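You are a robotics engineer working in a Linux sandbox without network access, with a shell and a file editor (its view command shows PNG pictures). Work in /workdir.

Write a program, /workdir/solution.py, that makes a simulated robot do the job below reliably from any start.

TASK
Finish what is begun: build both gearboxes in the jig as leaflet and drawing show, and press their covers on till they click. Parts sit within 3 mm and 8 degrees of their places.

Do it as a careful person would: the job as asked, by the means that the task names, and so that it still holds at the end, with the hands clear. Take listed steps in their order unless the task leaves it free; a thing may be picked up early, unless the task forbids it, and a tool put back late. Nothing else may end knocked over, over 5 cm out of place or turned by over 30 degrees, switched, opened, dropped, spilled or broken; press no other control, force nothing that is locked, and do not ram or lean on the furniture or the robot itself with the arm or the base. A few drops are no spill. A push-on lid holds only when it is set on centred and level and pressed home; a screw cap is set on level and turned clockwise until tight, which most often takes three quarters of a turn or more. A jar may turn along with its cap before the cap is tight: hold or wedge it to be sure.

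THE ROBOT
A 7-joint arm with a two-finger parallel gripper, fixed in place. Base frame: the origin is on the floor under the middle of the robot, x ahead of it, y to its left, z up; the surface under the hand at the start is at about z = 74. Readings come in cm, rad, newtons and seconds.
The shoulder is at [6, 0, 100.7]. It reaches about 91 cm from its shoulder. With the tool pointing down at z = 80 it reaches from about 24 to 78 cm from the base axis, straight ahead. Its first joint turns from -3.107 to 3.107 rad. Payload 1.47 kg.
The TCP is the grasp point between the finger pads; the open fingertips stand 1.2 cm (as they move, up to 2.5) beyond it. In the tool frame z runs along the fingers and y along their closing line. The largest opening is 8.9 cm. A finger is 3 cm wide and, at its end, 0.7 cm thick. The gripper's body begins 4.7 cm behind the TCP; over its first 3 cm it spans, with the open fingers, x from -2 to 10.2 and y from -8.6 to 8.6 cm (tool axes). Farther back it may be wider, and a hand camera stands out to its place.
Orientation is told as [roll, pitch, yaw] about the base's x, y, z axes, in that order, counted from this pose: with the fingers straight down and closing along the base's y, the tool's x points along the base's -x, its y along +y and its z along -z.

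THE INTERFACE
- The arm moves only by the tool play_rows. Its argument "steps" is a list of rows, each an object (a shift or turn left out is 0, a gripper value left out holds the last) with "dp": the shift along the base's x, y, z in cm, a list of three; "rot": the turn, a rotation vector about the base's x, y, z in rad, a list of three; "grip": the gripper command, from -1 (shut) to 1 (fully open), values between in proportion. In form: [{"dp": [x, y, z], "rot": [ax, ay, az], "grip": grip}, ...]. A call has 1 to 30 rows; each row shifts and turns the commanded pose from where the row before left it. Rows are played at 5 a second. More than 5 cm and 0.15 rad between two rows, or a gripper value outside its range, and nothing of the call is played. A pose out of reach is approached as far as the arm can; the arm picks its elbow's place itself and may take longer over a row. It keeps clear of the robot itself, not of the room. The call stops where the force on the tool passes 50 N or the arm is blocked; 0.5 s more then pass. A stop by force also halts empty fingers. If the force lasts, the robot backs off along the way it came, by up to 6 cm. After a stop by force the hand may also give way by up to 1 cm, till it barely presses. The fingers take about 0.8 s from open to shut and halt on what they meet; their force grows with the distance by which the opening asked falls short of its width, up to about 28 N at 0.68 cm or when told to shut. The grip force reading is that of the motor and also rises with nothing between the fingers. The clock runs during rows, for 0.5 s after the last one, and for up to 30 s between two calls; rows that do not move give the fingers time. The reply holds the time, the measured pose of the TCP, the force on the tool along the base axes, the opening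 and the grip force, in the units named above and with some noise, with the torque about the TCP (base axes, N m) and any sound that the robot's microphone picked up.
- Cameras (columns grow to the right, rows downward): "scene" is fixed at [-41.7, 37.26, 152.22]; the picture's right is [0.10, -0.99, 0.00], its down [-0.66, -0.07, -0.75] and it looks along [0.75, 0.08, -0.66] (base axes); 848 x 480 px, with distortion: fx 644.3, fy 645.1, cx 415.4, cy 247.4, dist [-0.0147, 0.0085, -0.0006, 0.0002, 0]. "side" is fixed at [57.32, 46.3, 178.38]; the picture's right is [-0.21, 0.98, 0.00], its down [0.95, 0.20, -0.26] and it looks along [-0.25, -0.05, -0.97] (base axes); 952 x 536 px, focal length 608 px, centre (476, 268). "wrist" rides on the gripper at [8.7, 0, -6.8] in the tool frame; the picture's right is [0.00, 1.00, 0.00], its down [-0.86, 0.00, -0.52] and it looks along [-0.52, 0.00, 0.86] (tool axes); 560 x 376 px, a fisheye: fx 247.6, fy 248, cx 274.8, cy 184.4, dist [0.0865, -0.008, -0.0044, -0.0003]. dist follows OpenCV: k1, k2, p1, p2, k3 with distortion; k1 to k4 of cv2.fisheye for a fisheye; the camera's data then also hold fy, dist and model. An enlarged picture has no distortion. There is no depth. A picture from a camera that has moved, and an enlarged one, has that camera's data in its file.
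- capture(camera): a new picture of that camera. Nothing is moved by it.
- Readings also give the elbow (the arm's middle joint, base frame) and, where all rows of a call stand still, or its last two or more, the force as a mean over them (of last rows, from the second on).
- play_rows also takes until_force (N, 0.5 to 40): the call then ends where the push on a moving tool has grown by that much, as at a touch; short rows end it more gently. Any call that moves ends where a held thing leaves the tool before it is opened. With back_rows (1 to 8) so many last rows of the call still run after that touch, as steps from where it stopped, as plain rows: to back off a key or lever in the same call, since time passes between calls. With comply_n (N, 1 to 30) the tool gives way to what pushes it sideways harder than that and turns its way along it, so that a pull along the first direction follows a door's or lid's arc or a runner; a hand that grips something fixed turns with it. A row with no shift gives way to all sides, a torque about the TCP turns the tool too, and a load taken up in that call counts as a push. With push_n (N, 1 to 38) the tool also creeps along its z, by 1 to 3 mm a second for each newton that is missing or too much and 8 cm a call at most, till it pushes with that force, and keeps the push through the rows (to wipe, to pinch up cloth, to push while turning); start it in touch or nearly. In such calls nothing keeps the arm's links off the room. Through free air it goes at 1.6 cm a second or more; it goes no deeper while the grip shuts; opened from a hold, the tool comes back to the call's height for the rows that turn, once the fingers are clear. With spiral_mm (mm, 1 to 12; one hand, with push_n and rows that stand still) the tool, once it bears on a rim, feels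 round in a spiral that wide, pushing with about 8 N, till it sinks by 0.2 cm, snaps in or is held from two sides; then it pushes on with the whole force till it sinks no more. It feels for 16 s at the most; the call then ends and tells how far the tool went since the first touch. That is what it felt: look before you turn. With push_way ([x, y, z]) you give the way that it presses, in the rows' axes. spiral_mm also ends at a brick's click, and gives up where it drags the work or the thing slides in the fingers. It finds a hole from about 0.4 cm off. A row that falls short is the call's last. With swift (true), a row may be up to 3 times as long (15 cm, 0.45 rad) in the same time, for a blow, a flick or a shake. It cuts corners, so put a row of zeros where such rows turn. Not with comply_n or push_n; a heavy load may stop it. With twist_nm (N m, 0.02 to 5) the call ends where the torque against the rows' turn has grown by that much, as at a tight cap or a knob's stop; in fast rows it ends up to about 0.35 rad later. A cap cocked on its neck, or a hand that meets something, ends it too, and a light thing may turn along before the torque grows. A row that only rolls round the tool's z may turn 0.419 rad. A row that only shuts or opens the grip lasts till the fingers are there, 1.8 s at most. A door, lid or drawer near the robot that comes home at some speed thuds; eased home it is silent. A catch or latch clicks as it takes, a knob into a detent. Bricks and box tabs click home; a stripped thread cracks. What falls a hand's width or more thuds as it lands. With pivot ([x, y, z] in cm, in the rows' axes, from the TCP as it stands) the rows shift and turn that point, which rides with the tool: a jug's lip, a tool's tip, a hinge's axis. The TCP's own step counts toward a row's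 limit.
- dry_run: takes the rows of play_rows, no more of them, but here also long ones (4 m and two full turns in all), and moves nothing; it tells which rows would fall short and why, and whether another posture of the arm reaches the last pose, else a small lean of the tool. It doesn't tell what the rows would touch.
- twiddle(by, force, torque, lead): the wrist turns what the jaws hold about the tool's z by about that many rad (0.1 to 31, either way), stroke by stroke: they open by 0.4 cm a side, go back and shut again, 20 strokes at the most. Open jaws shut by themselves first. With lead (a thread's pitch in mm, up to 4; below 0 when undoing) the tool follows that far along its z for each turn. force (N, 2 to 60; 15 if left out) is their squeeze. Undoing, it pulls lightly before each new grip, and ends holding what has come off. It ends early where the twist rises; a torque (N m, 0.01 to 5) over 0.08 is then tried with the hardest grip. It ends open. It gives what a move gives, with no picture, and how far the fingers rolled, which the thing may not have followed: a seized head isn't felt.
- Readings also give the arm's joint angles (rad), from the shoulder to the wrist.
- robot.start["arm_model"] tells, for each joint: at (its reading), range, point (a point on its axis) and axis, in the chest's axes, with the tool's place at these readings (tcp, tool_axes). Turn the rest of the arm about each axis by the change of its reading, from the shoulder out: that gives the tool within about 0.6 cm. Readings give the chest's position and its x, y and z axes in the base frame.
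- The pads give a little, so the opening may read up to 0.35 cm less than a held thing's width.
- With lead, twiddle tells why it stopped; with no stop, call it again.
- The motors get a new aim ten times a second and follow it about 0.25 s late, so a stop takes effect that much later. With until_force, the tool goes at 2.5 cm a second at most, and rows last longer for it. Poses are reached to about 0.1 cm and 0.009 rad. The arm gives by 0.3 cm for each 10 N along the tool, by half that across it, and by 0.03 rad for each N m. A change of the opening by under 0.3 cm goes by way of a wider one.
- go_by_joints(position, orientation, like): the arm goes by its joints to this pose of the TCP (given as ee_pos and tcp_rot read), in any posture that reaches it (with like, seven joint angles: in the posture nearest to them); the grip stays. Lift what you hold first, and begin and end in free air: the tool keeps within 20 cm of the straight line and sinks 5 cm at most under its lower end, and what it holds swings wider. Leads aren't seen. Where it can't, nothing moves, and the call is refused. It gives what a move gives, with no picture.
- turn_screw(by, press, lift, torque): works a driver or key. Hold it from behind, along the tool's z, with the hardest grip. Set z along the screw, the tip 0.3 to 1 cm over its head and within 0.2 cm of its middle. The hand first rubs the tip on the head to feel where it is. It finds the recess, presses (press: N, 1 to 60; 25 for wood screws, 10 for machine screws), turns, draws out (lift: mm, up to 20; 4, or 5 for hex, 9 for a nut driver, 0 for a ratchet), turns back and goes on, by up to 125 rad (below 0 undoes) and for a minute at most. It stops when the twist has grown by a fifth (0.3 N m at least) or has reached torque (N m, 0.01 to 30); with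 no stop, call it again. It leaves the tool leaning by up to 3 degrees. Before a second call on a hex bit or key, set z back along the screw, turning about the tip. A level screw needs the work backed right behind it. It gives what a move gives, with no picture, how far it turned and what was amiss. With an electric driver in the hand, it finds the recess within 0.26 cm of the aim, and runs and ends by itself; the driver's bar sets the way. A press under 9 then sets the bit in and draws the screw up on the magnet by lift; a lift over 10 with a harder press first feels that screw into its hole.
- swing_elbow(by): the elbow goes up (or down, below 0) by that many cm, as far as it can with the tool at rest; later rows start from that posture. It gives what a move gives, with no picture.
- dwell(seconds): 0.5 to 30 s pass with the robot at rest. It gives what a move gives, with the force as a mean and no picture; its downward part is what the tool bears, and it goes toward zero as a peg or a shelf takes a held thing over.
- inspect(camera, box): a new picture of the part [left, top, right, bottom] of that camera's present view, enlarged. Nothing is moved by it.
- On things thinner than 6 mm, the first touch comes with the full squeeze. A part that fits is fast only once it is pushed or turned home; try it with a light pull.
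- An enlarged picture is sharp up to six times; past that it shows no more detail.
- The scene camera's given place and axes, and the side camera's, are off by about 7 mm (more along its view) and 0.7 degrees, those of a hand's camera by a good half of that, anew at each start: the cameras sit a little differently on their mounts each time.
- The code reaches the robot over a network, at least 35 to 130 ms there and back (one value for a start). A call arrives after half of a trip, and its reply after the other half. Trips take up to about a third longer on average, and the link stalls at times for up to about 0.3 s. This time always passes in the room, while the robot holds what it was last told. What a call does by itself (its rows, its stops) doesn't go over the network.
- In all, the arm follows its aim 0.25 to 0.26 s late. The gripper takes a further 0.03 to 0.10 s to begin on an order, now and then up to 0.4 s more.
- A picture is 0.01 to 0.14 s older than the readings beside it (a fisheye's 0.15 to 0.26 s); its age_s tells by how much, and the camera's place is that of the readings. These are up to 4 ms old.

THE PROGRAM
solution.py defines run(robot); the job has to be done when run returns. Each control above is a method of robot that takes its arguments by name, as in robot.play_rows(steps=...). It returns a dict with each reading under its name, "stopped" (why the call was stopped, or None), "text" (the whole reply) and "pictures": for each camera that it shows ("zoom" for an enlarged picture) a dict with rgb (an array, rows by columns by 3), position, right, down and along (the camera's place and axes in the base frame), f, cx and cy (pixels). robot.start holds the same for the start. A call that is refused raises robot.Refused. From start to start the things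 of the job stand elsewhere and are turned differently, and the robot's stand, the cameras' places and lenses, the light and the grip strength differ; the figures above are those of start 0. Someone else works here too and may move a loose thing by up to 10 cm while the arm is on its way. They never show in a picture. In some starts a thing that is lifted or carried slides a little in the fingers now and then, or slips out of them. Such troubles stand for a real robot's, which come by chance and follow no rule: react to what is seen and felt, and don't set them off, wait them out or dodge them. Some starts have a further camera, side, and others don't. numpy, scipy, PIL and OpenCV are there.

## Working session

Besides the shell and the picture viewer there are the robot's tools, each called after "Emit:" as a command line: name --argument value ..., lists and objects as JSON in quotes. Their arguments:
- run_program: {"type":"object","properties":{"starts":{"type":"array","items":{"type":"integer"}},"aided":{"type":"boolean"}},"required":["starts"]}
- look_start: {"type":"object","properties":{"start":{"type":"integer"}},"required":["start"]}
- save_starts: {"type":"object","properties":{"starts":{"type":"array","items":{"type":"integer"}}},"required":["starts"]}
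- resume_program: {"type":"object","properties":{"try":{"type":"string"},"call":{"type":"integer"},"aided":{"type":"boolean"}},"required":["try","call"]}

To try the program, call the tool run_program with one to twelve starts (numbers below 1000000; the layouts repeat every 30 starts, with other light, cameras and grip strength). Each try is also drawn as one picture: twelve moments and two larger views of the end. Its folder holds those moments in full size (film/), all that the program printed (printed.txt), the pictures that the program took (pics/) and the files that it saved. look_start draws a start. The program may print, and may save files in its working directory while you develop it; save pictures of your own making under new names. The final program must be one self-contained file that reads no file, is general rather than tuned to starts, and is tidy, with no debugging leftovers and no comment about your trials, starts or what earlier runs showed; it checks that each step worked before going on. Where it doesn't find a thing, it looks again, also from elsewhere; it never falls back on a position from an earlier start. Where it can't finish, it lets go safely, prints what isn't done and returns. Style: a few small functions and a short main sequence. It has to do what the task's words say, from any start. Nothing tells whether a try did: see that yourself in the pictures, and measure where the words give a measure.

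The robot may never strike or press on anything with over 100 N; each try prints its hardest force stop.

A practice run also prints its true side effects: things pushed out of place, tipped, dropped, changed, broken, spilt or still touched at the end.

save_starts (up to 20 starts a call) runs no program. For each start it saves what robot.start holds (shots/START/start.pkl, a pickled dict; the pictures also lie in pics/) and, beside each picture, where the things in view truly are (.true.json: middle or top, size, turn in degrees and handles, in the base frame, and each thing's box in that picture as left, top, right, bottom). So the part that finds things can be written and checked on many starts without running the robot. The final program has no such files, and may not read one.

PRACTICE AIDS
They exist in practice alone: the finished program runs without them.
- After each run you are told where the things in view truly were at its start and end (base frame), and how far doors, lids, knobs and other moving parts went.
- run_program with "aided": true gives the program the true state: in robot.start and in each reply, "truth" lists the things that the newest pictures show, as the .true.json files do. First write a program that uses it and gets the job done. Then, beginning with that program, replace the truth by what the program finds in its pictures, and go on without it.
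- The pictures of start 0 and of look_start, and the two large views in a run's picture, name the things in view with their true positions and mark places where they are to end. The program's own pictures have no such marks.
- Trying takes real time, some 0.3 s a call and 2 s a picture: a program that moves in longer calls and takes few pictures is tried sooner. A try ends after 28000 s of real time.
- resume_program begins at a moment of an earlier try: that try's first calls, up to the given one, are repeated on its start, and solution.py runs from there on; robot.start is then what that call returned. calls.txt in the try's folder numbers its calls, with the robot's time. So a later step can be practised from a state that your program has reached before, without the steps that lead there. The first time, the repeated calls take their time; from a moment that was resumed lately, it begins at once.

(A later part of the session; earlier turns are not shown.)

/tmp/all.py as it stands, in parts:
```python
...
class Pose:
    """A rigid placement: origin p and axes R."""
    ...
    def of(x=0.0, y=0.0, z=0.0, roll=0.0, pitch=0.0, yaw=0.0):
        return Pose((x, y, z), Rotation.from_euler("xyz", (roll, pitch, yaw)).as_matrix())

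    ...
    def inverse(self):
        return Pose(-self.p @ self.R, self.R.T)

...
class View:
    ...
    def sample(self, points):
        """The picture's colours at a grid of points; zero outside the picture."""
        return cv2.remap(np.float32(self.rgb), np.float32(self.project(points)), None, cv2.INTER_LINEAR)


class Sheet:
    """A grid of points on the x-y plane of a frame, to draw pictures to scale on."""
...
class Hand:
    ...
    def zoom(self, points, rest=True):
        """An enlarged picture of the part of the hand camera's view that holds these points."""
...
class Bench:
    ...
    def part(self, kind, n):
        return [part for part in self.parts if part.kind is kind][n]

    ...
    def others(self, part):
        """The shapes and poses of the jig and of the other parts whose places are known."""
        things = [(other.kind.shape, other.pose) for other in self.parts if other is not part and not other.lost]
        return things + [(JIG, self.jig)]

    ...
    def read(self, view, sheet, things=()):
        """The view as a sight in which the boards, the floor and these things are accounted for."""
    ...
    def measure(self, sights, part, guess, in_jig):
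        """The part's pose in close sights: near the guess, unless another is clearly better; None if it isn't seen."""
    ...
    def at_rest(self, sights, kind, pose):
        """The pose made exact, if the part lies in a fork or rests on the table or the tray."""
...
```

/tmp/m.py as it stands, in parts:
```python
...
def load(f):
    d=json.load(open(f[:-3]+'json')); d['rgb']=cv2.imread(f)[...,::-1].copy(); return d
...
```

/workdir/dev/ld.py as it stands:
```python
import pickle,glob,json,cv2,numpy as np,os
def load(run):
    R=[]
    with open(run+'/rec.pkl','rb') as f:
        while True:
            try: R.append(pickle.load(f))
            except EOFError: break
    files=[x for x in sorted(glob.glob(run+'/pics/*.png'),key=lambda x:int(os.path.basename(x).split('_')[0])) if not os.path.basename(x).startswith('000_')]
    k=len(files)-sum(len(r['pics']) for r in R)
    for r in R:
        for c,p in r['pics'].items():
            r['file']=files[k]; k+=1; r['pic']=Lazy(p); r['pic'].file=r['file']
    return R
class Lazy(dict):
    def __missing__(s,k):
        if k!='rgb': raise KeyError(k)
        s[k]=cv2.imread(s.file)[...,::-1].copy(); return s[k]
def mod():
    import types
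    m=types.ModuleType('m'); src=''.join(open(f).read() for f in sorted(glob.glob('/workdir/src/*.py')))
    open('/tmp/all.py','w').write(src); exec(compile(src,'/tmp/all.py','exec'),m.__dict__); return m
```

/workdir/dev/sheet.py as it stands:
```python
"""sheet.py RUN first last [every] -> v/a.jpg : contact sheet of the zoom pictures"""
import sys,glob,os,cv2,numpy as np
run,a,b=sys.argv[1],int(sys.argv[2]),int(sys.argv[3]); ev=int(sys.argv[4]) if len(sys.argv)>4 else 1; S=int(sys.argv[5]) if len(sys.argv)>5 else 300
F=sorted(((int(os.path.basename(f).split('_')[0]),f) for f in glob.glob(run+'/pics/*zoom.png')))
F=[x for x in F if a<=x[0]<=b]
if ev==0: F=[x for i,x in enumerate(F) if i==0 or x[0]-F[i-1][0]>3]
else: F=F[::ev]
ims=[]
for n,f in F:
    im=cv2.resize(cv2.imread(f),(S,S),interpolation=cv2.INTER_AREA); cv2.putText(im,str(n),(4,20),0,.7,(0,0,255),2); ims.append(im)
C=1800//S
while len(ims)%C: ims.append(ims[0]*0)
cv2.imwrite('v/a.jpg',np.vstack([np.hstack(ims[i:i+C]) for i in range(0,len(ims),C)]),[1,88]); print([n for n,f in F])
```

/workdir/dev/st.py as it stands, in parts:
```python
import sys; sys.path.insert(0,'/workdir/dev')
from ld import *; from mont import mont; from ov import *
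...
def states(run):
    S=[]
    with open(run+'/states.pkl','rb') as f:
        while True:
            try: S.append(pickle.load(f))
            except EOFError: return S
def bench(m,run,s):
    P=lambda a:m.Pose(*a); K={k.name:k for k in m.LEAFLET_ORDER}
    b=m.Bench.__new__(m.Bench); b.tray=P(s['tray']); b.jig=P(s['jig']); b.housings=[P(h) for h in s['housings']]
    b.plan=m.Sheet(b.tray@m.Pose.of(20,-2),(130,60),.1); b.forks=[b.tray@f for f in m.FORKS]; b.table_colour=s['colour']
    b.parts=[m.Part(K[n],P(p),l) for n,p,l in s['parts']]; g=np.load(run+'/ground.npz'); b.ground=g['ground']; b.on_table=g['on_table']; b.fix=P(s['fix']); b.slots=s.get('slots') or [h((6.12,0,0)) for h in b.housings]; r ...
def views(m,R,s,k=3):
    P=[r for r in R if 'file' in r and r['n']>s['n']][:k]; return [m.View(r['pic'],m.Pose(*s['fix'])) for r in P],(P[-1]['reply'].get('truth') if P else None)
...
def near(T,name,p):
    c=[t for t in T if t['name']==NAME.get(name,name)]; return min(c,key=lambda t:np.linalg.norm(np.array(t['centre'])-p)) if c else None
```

View /workdir/v/b.jpg

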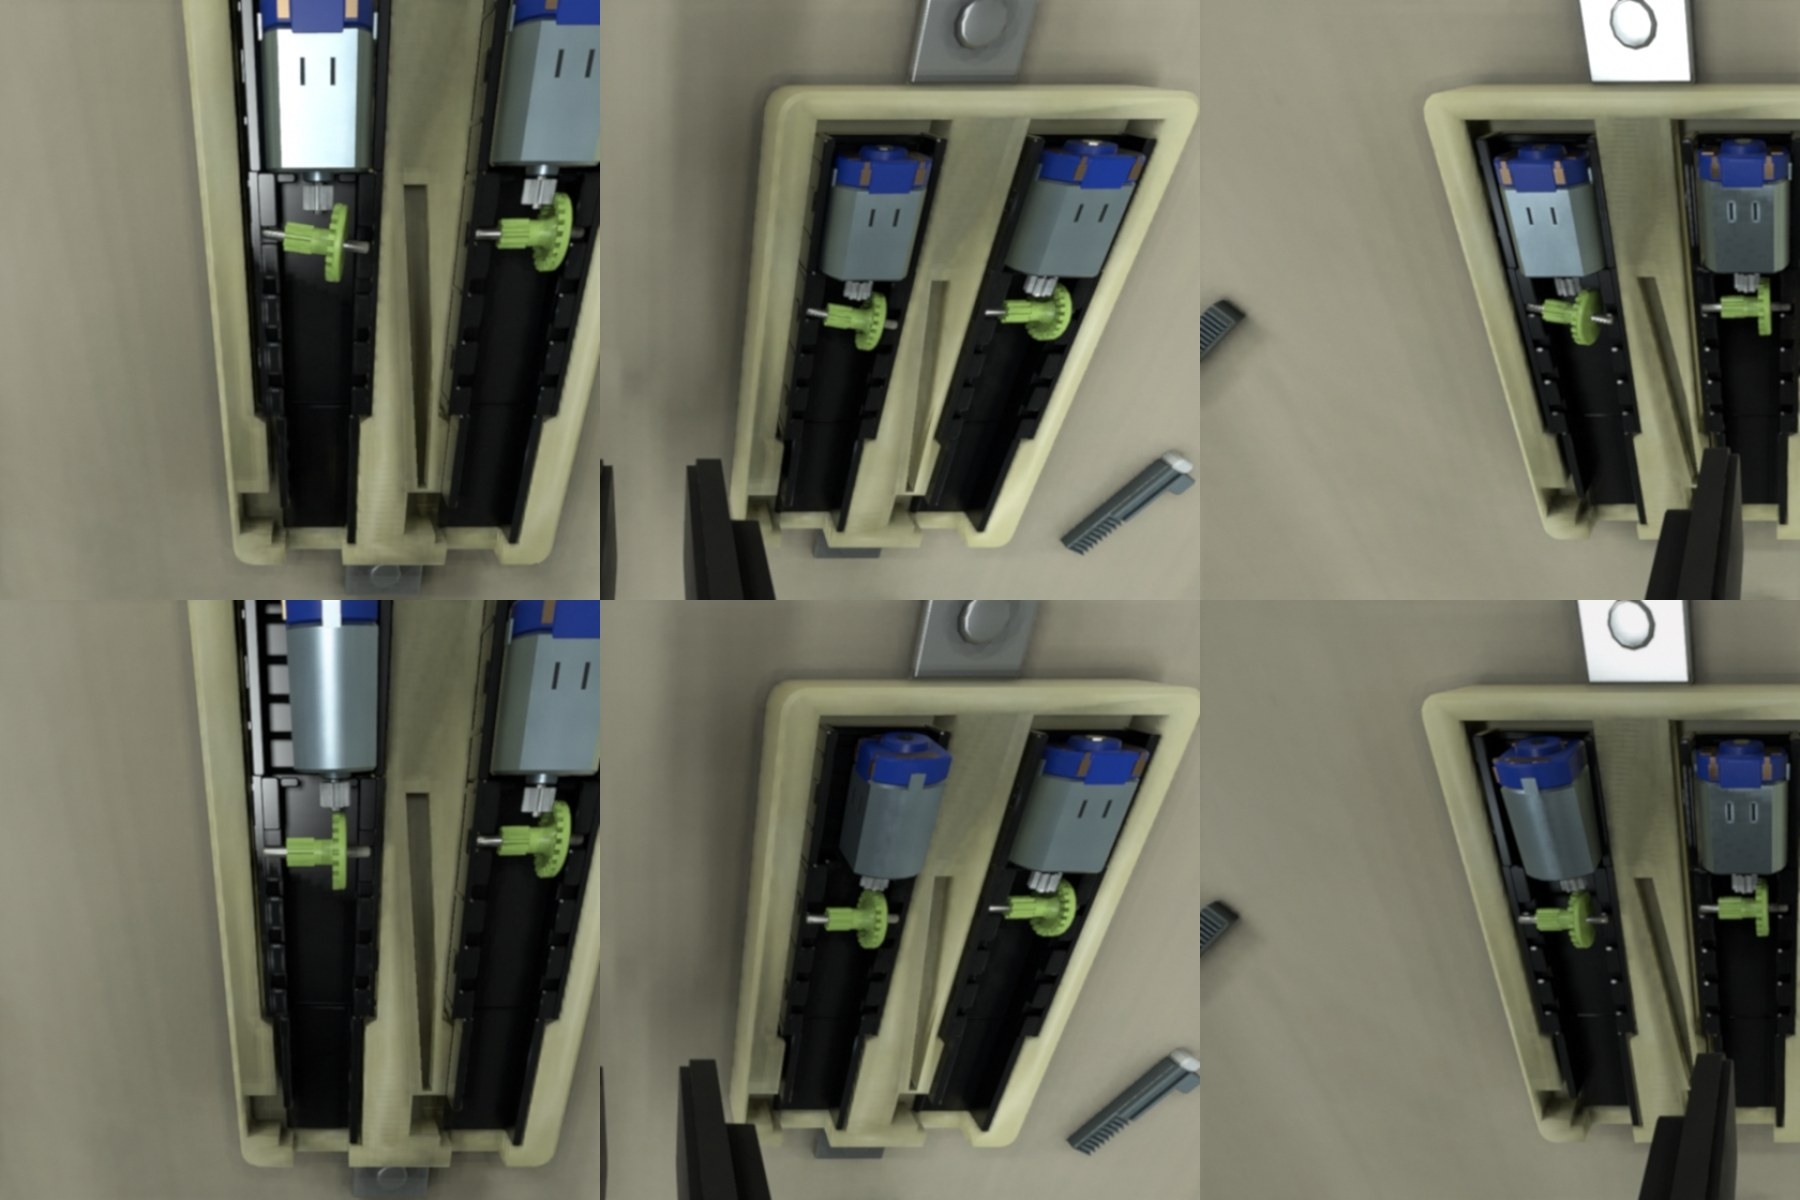

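View /workdir/v/a.jpg

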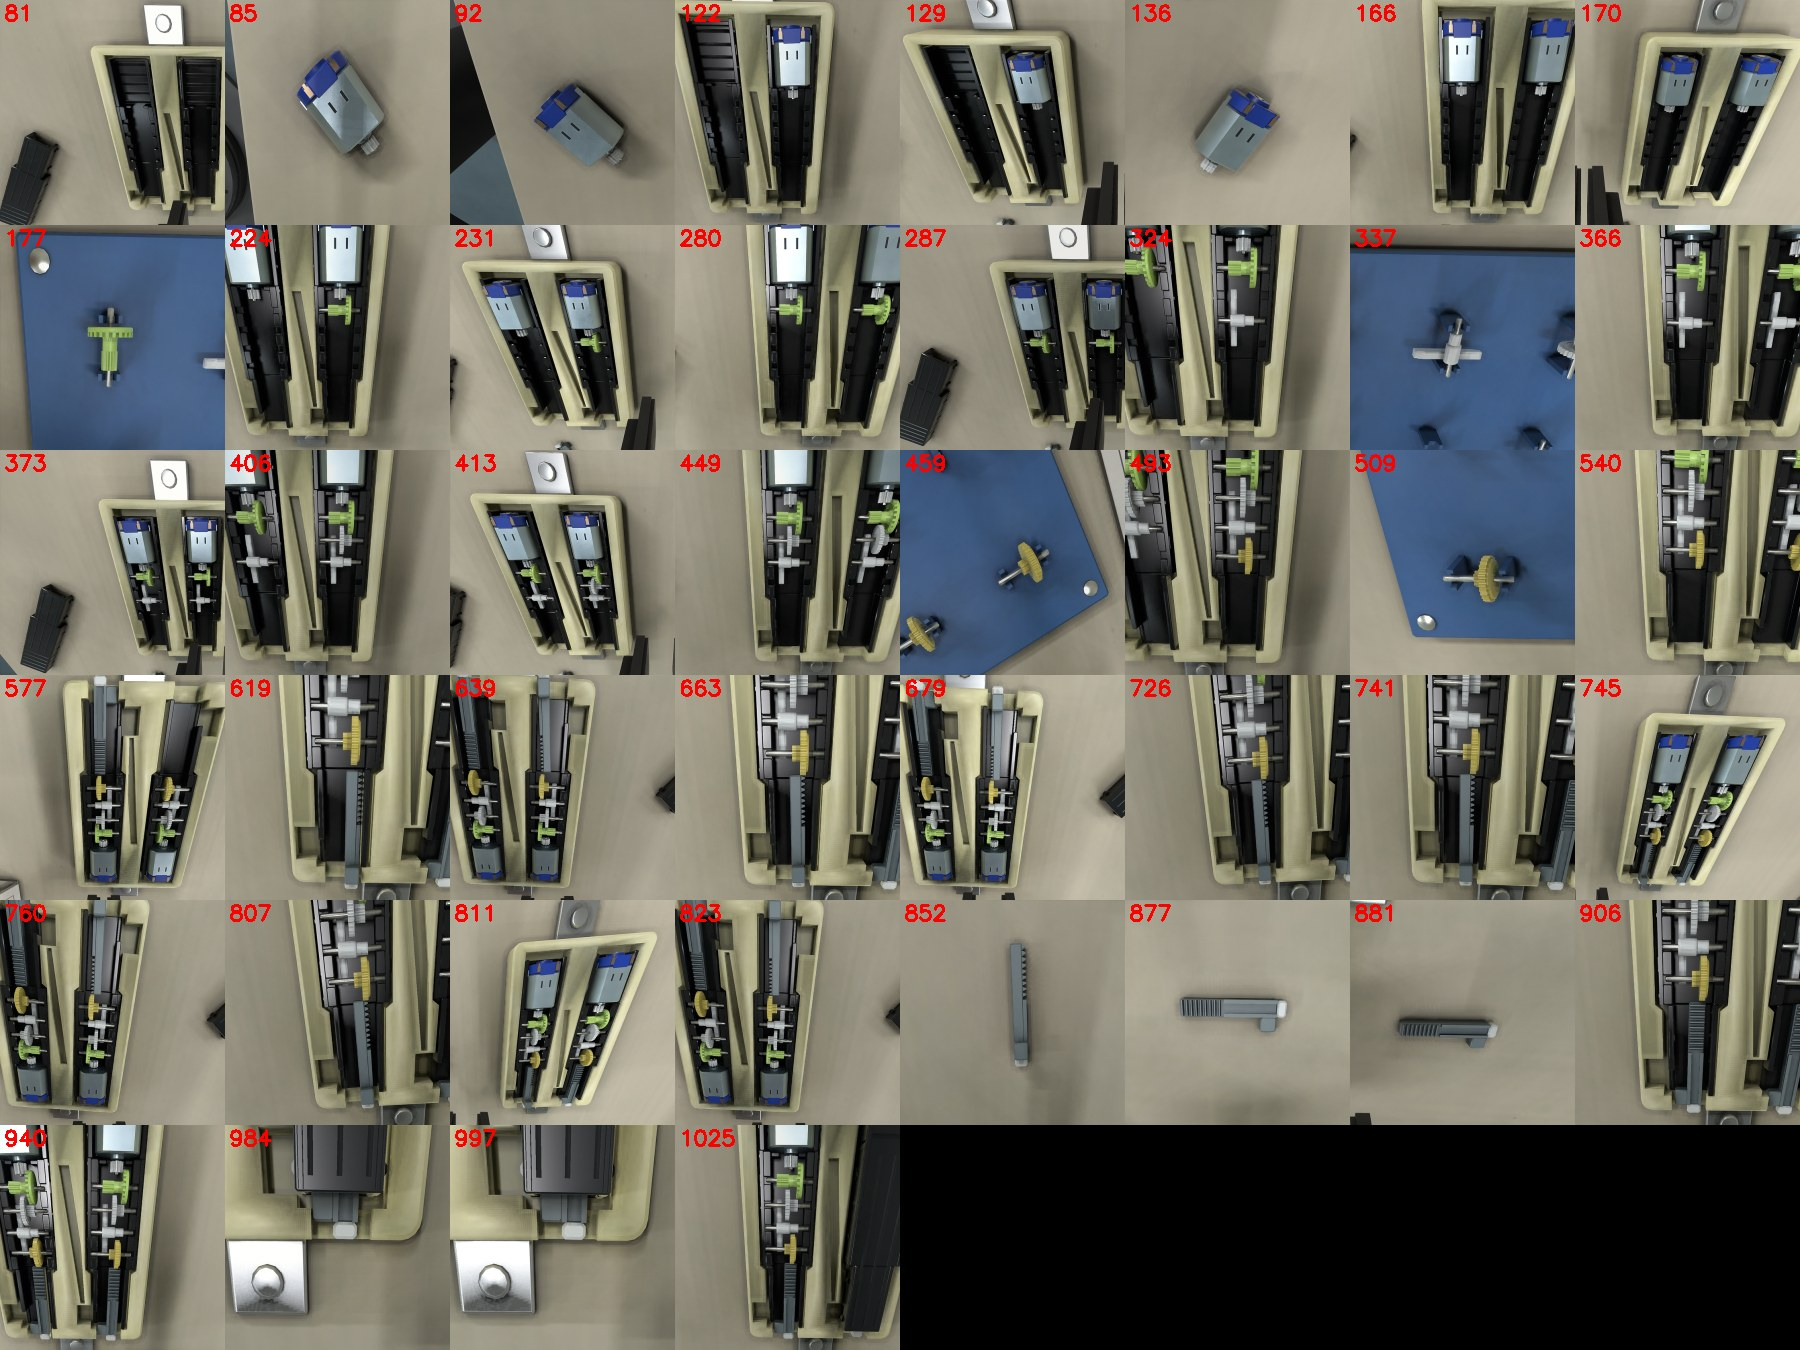

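```bash
cd /workdir && python3 - <<'E'
import cv2,numpy as np,glob,os
def P(r,a,b): return [f for n,f in sorted((int(os.path.basename(f).split('_')[0]),f) for f in glob.glob(r+'/pics/*zoom.png')) if a<=n<=b]
F=P('runs/039_start102',1025,1031)[:3]; print(F, cv2.imread(F[0]).shape)
ims=[cv2.resize(cv2.imread(f),(560,560),interpolation=cv2.INTER_AREA) for f in F]
G=P('runs/039_start100',790,797)[:3]
ims+=[cv2.resize(cv2.imread(f),(560,560),interpolation=cv2.INTER_AREA) for f in G]
cv2.imwrite('v/b.jpg',np.vstack([np.hstack(ims[i:i+3]) for i in range(0,len(ims),3)]),[1,88])
E
python3 dev/sheet.py runs/039_start104 80 1051 0 200
```

```text
['runs/039_start102/pics/1025_zoom.png', 'runs/039_start102/pics/1028_zoom.png', 'runs/039_start102/pics/1031_zoom.png'] (560, 560, 3)
[80, 84, 91, 117, 124, 131, 161, 174, 207, 230, 273, 293, 300, 314, 331, 345, 374, 381, 417, 454, 461, 509, 513, 558, 574, 604, 615, 649, 690, 736, 767, 778, 819, 835, 870, 874, 908, 942, 985, 998, 1026]
```

View /workdir/v/b.jpg

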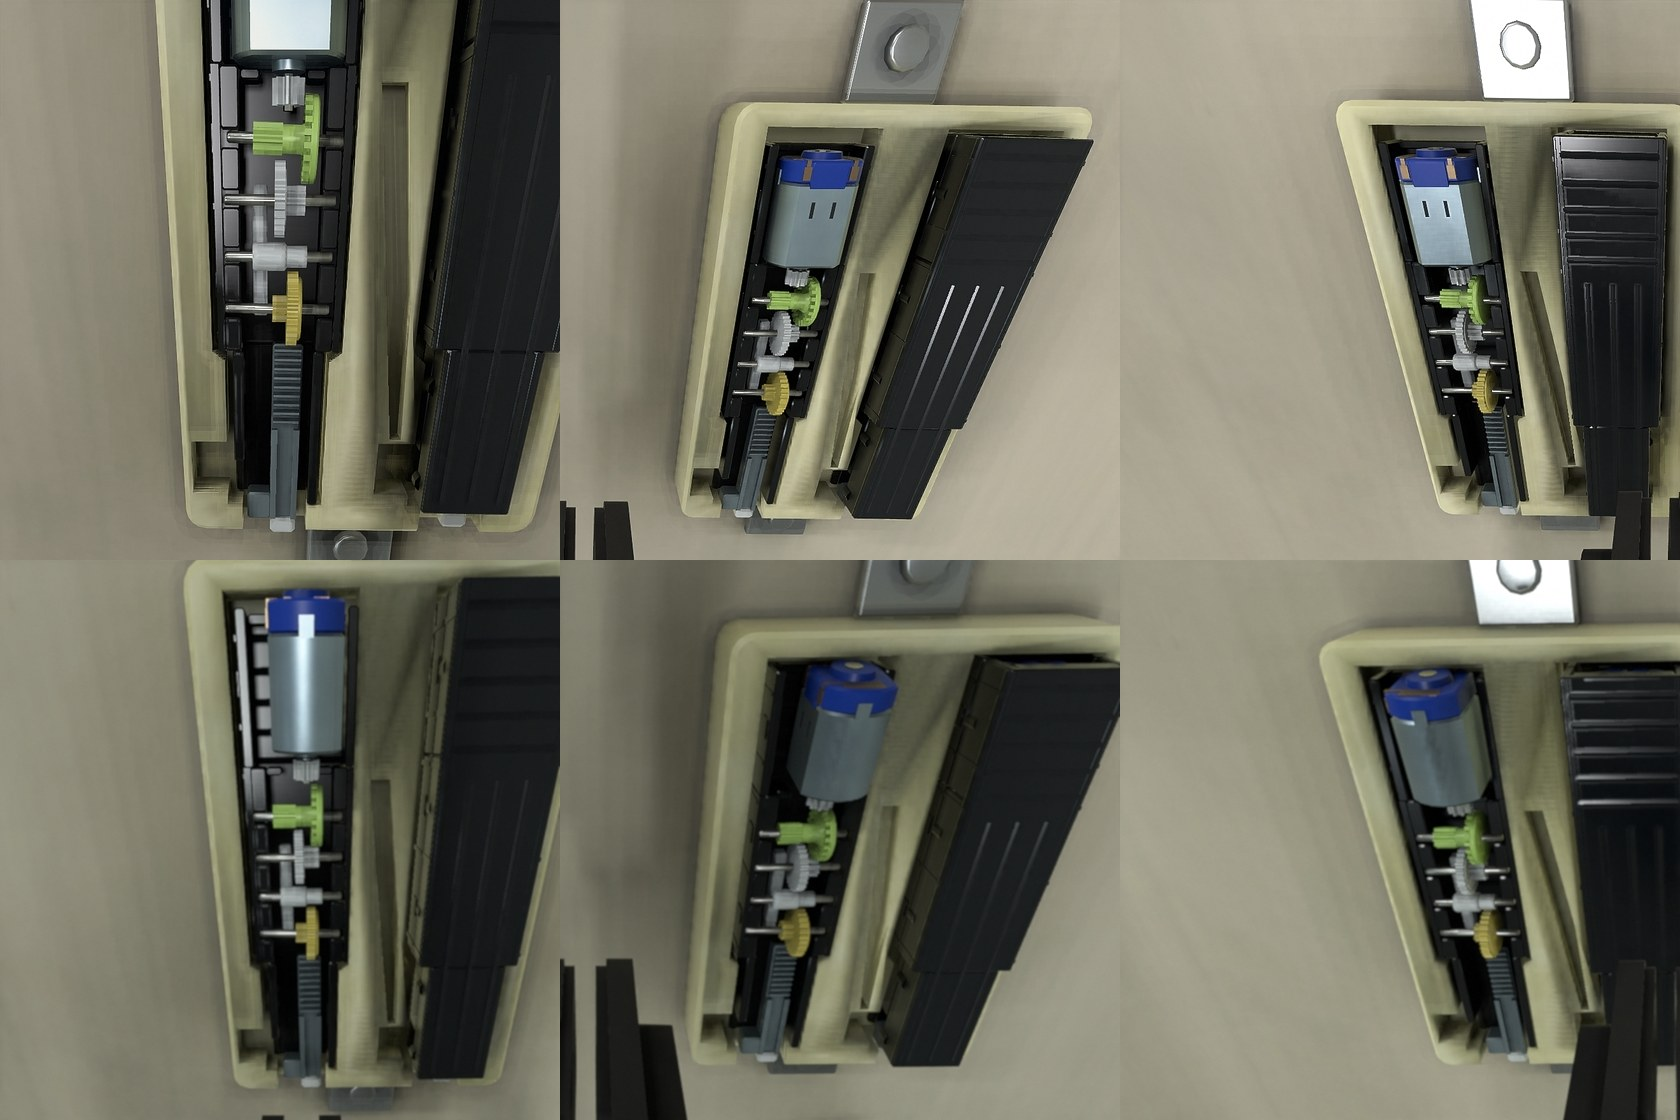

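View /workdir/v/a.jpg

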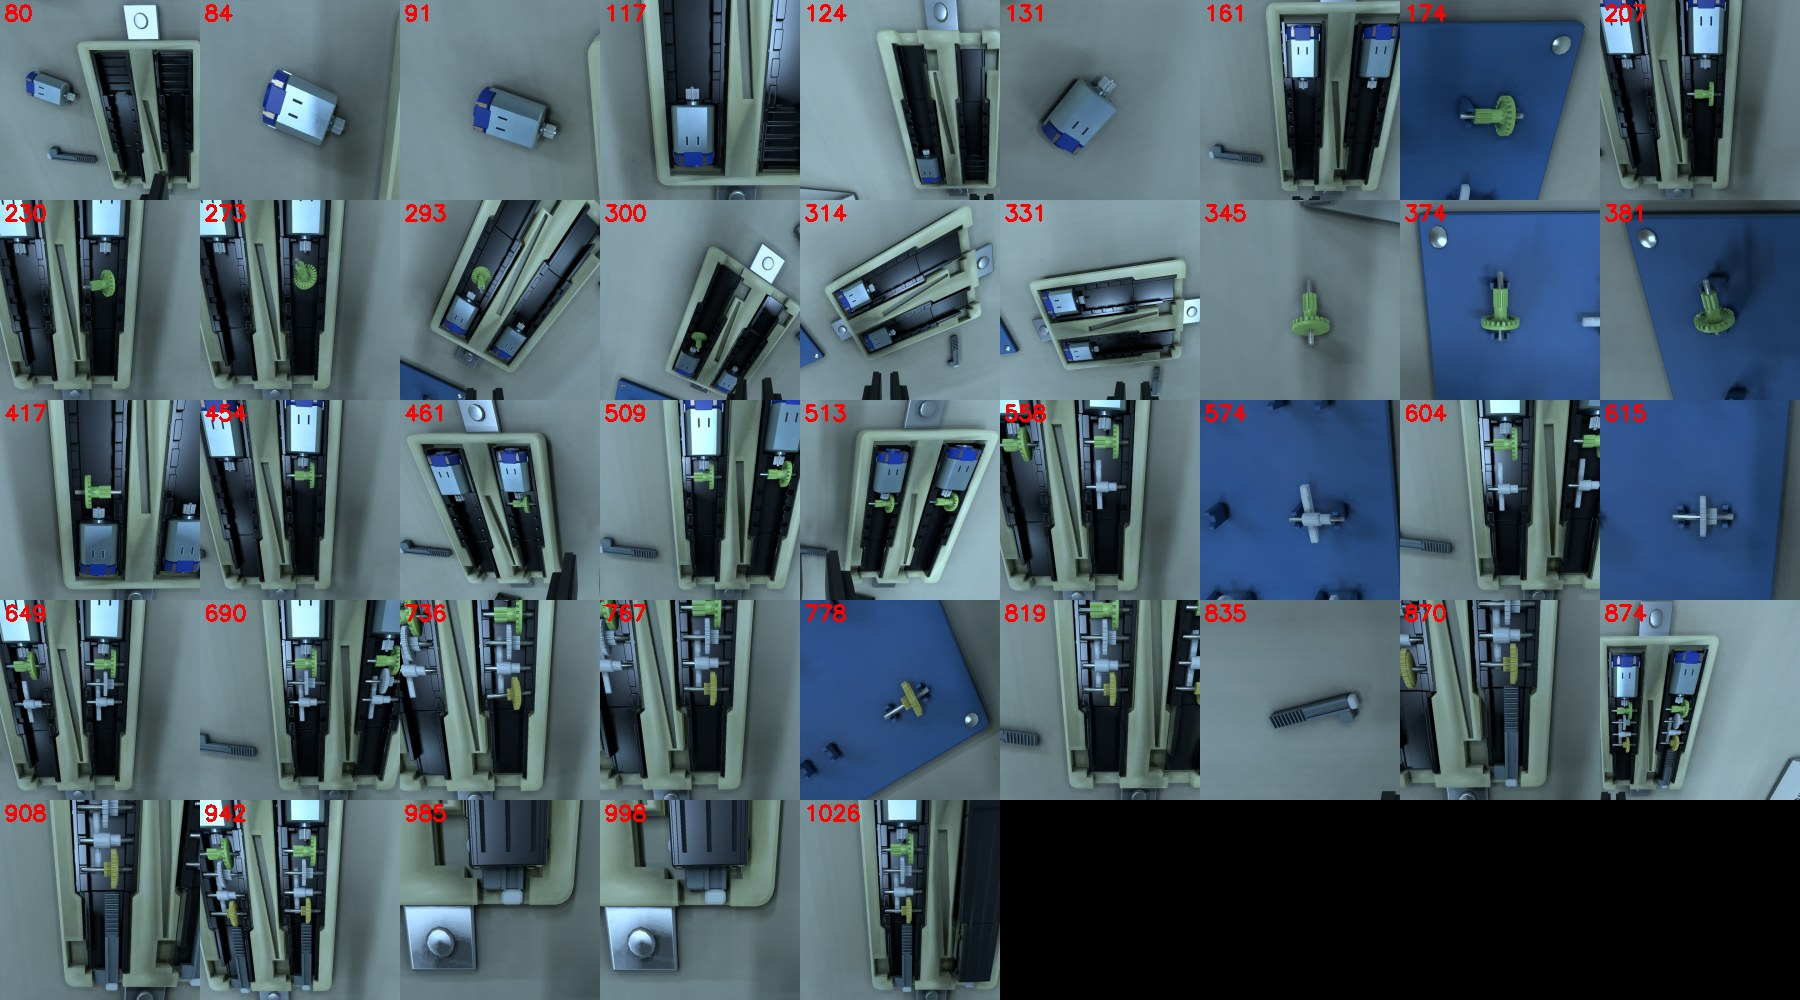

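```bash
cd /workdir && cat > dev/t_endmot.py <<'E'
import pickle,glob,sys,numpy as np,collections
C=collections.Counter(); odd=[]
for run in sorted(sum([glob.glob(g) for g in sys.argv[1:]],[])):
    try: f=open(run+'/rec.pkl','rb')
    except Exception: continue
    seen={}
    while True:
        try: r=pickle.load(f)
        except EOFError: break
        for t in r['reply'].get('truth',[]) or []:
            if t['name']=='can motor' and t['centre'][2]>75.6 and r['reply'].get('grip_force',0)<5 and r['name'] in('inspect','capture'):
                k=(t['centre'][2],t.get('tilt')); C[k]+=1
                if k!=(75.9,0): seen.setdefault(k,r['n'])
    if seen: odd.append((run[-11:],seen))
print(sorted(C.items())); [print(o) for o in odd]
E
python3 dev/t_endmot.py 'runs/02[5-9]_*' 'runs/03[0-8]_*' | cut -c1-400
```

```text
[((75.8, 0), 11), ((75.8, 1), 8), ((75.8, 180), 6), ((75.9, 0), 11396), ((75.9, 1), 2), ((75.9, 2), 3), ((75.9, 180), 124), ((76.2, 14), 3)]
('025_start55', {(75.9, 2): 1461, (75.9, 1): 1464, (75.8, 1): 1467})
('032_start72', {(75.8, 0): 8})
('033_start72', {(75.8, 0): 19})
('034_start70', {(76.2, 14): 102, (75.8, 0): 843, (75.9, 2): 1252})
('034_start72', {(75.8, 0): 1567, (75.8, 1): 1568})
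('038_start89', {(75.9, 180): 145, (75.8, 180): 301})
('038_start93', {(75.9, 1): 847})
```

```bash
cd /workdir && cat > dev/t_slit.py <<'E'
import sys; sys.path.insert(0,'/workdir/dev')
from st import *
from scipy import ndimage
m=mod(); ims=[]; D=[]
for run in sys.argv[1:]:
    R=load(run)
    for s in states(run):
        if s['kind']!='examine': continue
        b=bench(m,run,s); part=b.parts[s['part']]
        if part.kind is not m.MOTOR: continue
        g=m.Pose(*s['guess']); V,T=views(m,R,s); k=part.kind; reach=k.shape.radius+1.7
        inj=bool((np.abs(b.jig.inverse()(g.p)[:2])<(7,4.4)).all())
        sheet=m.Sheet(m.Pose(g.p,b.tray.R),(2*reach,2*reach),.03)
        S=[b.read(v,sheet,b.others(part)) for v in V]; p=b.measure(S,part,g,inj)
        if p is None: continue
        if not inj: p=b.at_rest(S,k,p)
        t=near(T,'motor',p.p); face=m.Sheet(p@m.Pose.of(z=.77),(3.4,2.2),.02)
        im=np.vstack([v.sample(face.points).astype(np.uint8)[...,::-1] for v in V]).copy()
        cv2.putText(im,'%s %d t%s'%(run[-2:],s['n'],t.get('tilt')),(3,14),0,.45,(0,0,255)); ims.append(im)
        D.append((run,s['n'],t.get('tilt'),inj,(p.p,p.R),[(dict(v.picture,rgb=v.rgb)) for v in V],s['fix']))
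pickle.dump(D,open('/tmp/slit.pkl','wb')); ims=ims[:40]
while len(ims)%10: ims.append(ims[0]*0)
cv2.imwrite('v/a.jpg',np.vstack([np.hstack(ims[i:i+10]) for i in range(0,len(ims),10)]),[1,88]); print(len(D))
E
python3 dev/t_slit.py runs/038_start89 runs/038_start8[678] runs/038_start9*; sed -n '/install motor 0/,/install motor 1/p' runs/038_start89/log.txt | cut -c1-170
```

```text
39
[64 88s] install motor 0
[73 118s]   measure motor [ 14.48 -11.3    0.74] y120 tilt 10 like 0.73 0s err 0.1 z0.8 t0
[73 118s] STAGE motor  w 2.00 pick [ 15.55 -13.12   0.47] y120 [ 0. 15.] release [15.58  6.    0.52] y120 [ 0. 15.] tilt 0
[99 161s]   measure motor [14.6   7.77  0.74] y121 tilt 6 like 0.66 0s err 0.1 z0.8 t0
[108 176s]    # stopped in row 12: the held thing left the tool; the commanded pose is now the measured one  [] [41.29, 37.92, 80.48] 1.69
[109 179s]    # stopped in row 8: the force on the tool changed by as much as was asked; the commanded pose now lies on the row's line, as far along as the tool got  [] [
[111 182s]   DROPPED motor [6.86 3.44 4.52] y165
[111 182s] SWEEP [16.] -7
[115 186s]   EXAMINE lost motor [13.39  7.82  1.  ] y133
[124 197s]   measure motor [13.36  7.91  0.77] y130 tilt 6 like 0.85 3s err 0.1 z0.8 t180
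[142 232s]   felt motor 0.59
[151 241s]   measure motor [3.47 2.08 1.73] y179 tilt 9 like 0.67 0s err 0.2 z1.9 t180
[151 241s]   housing [-0.29  2.1   0.  ] y180 -0.0 err [0.03 0.05]
[151 241s]   near motor [ 0.12  0.01 -0.12] [-7. -6. -1.]
[151 241s] install motor 1
```

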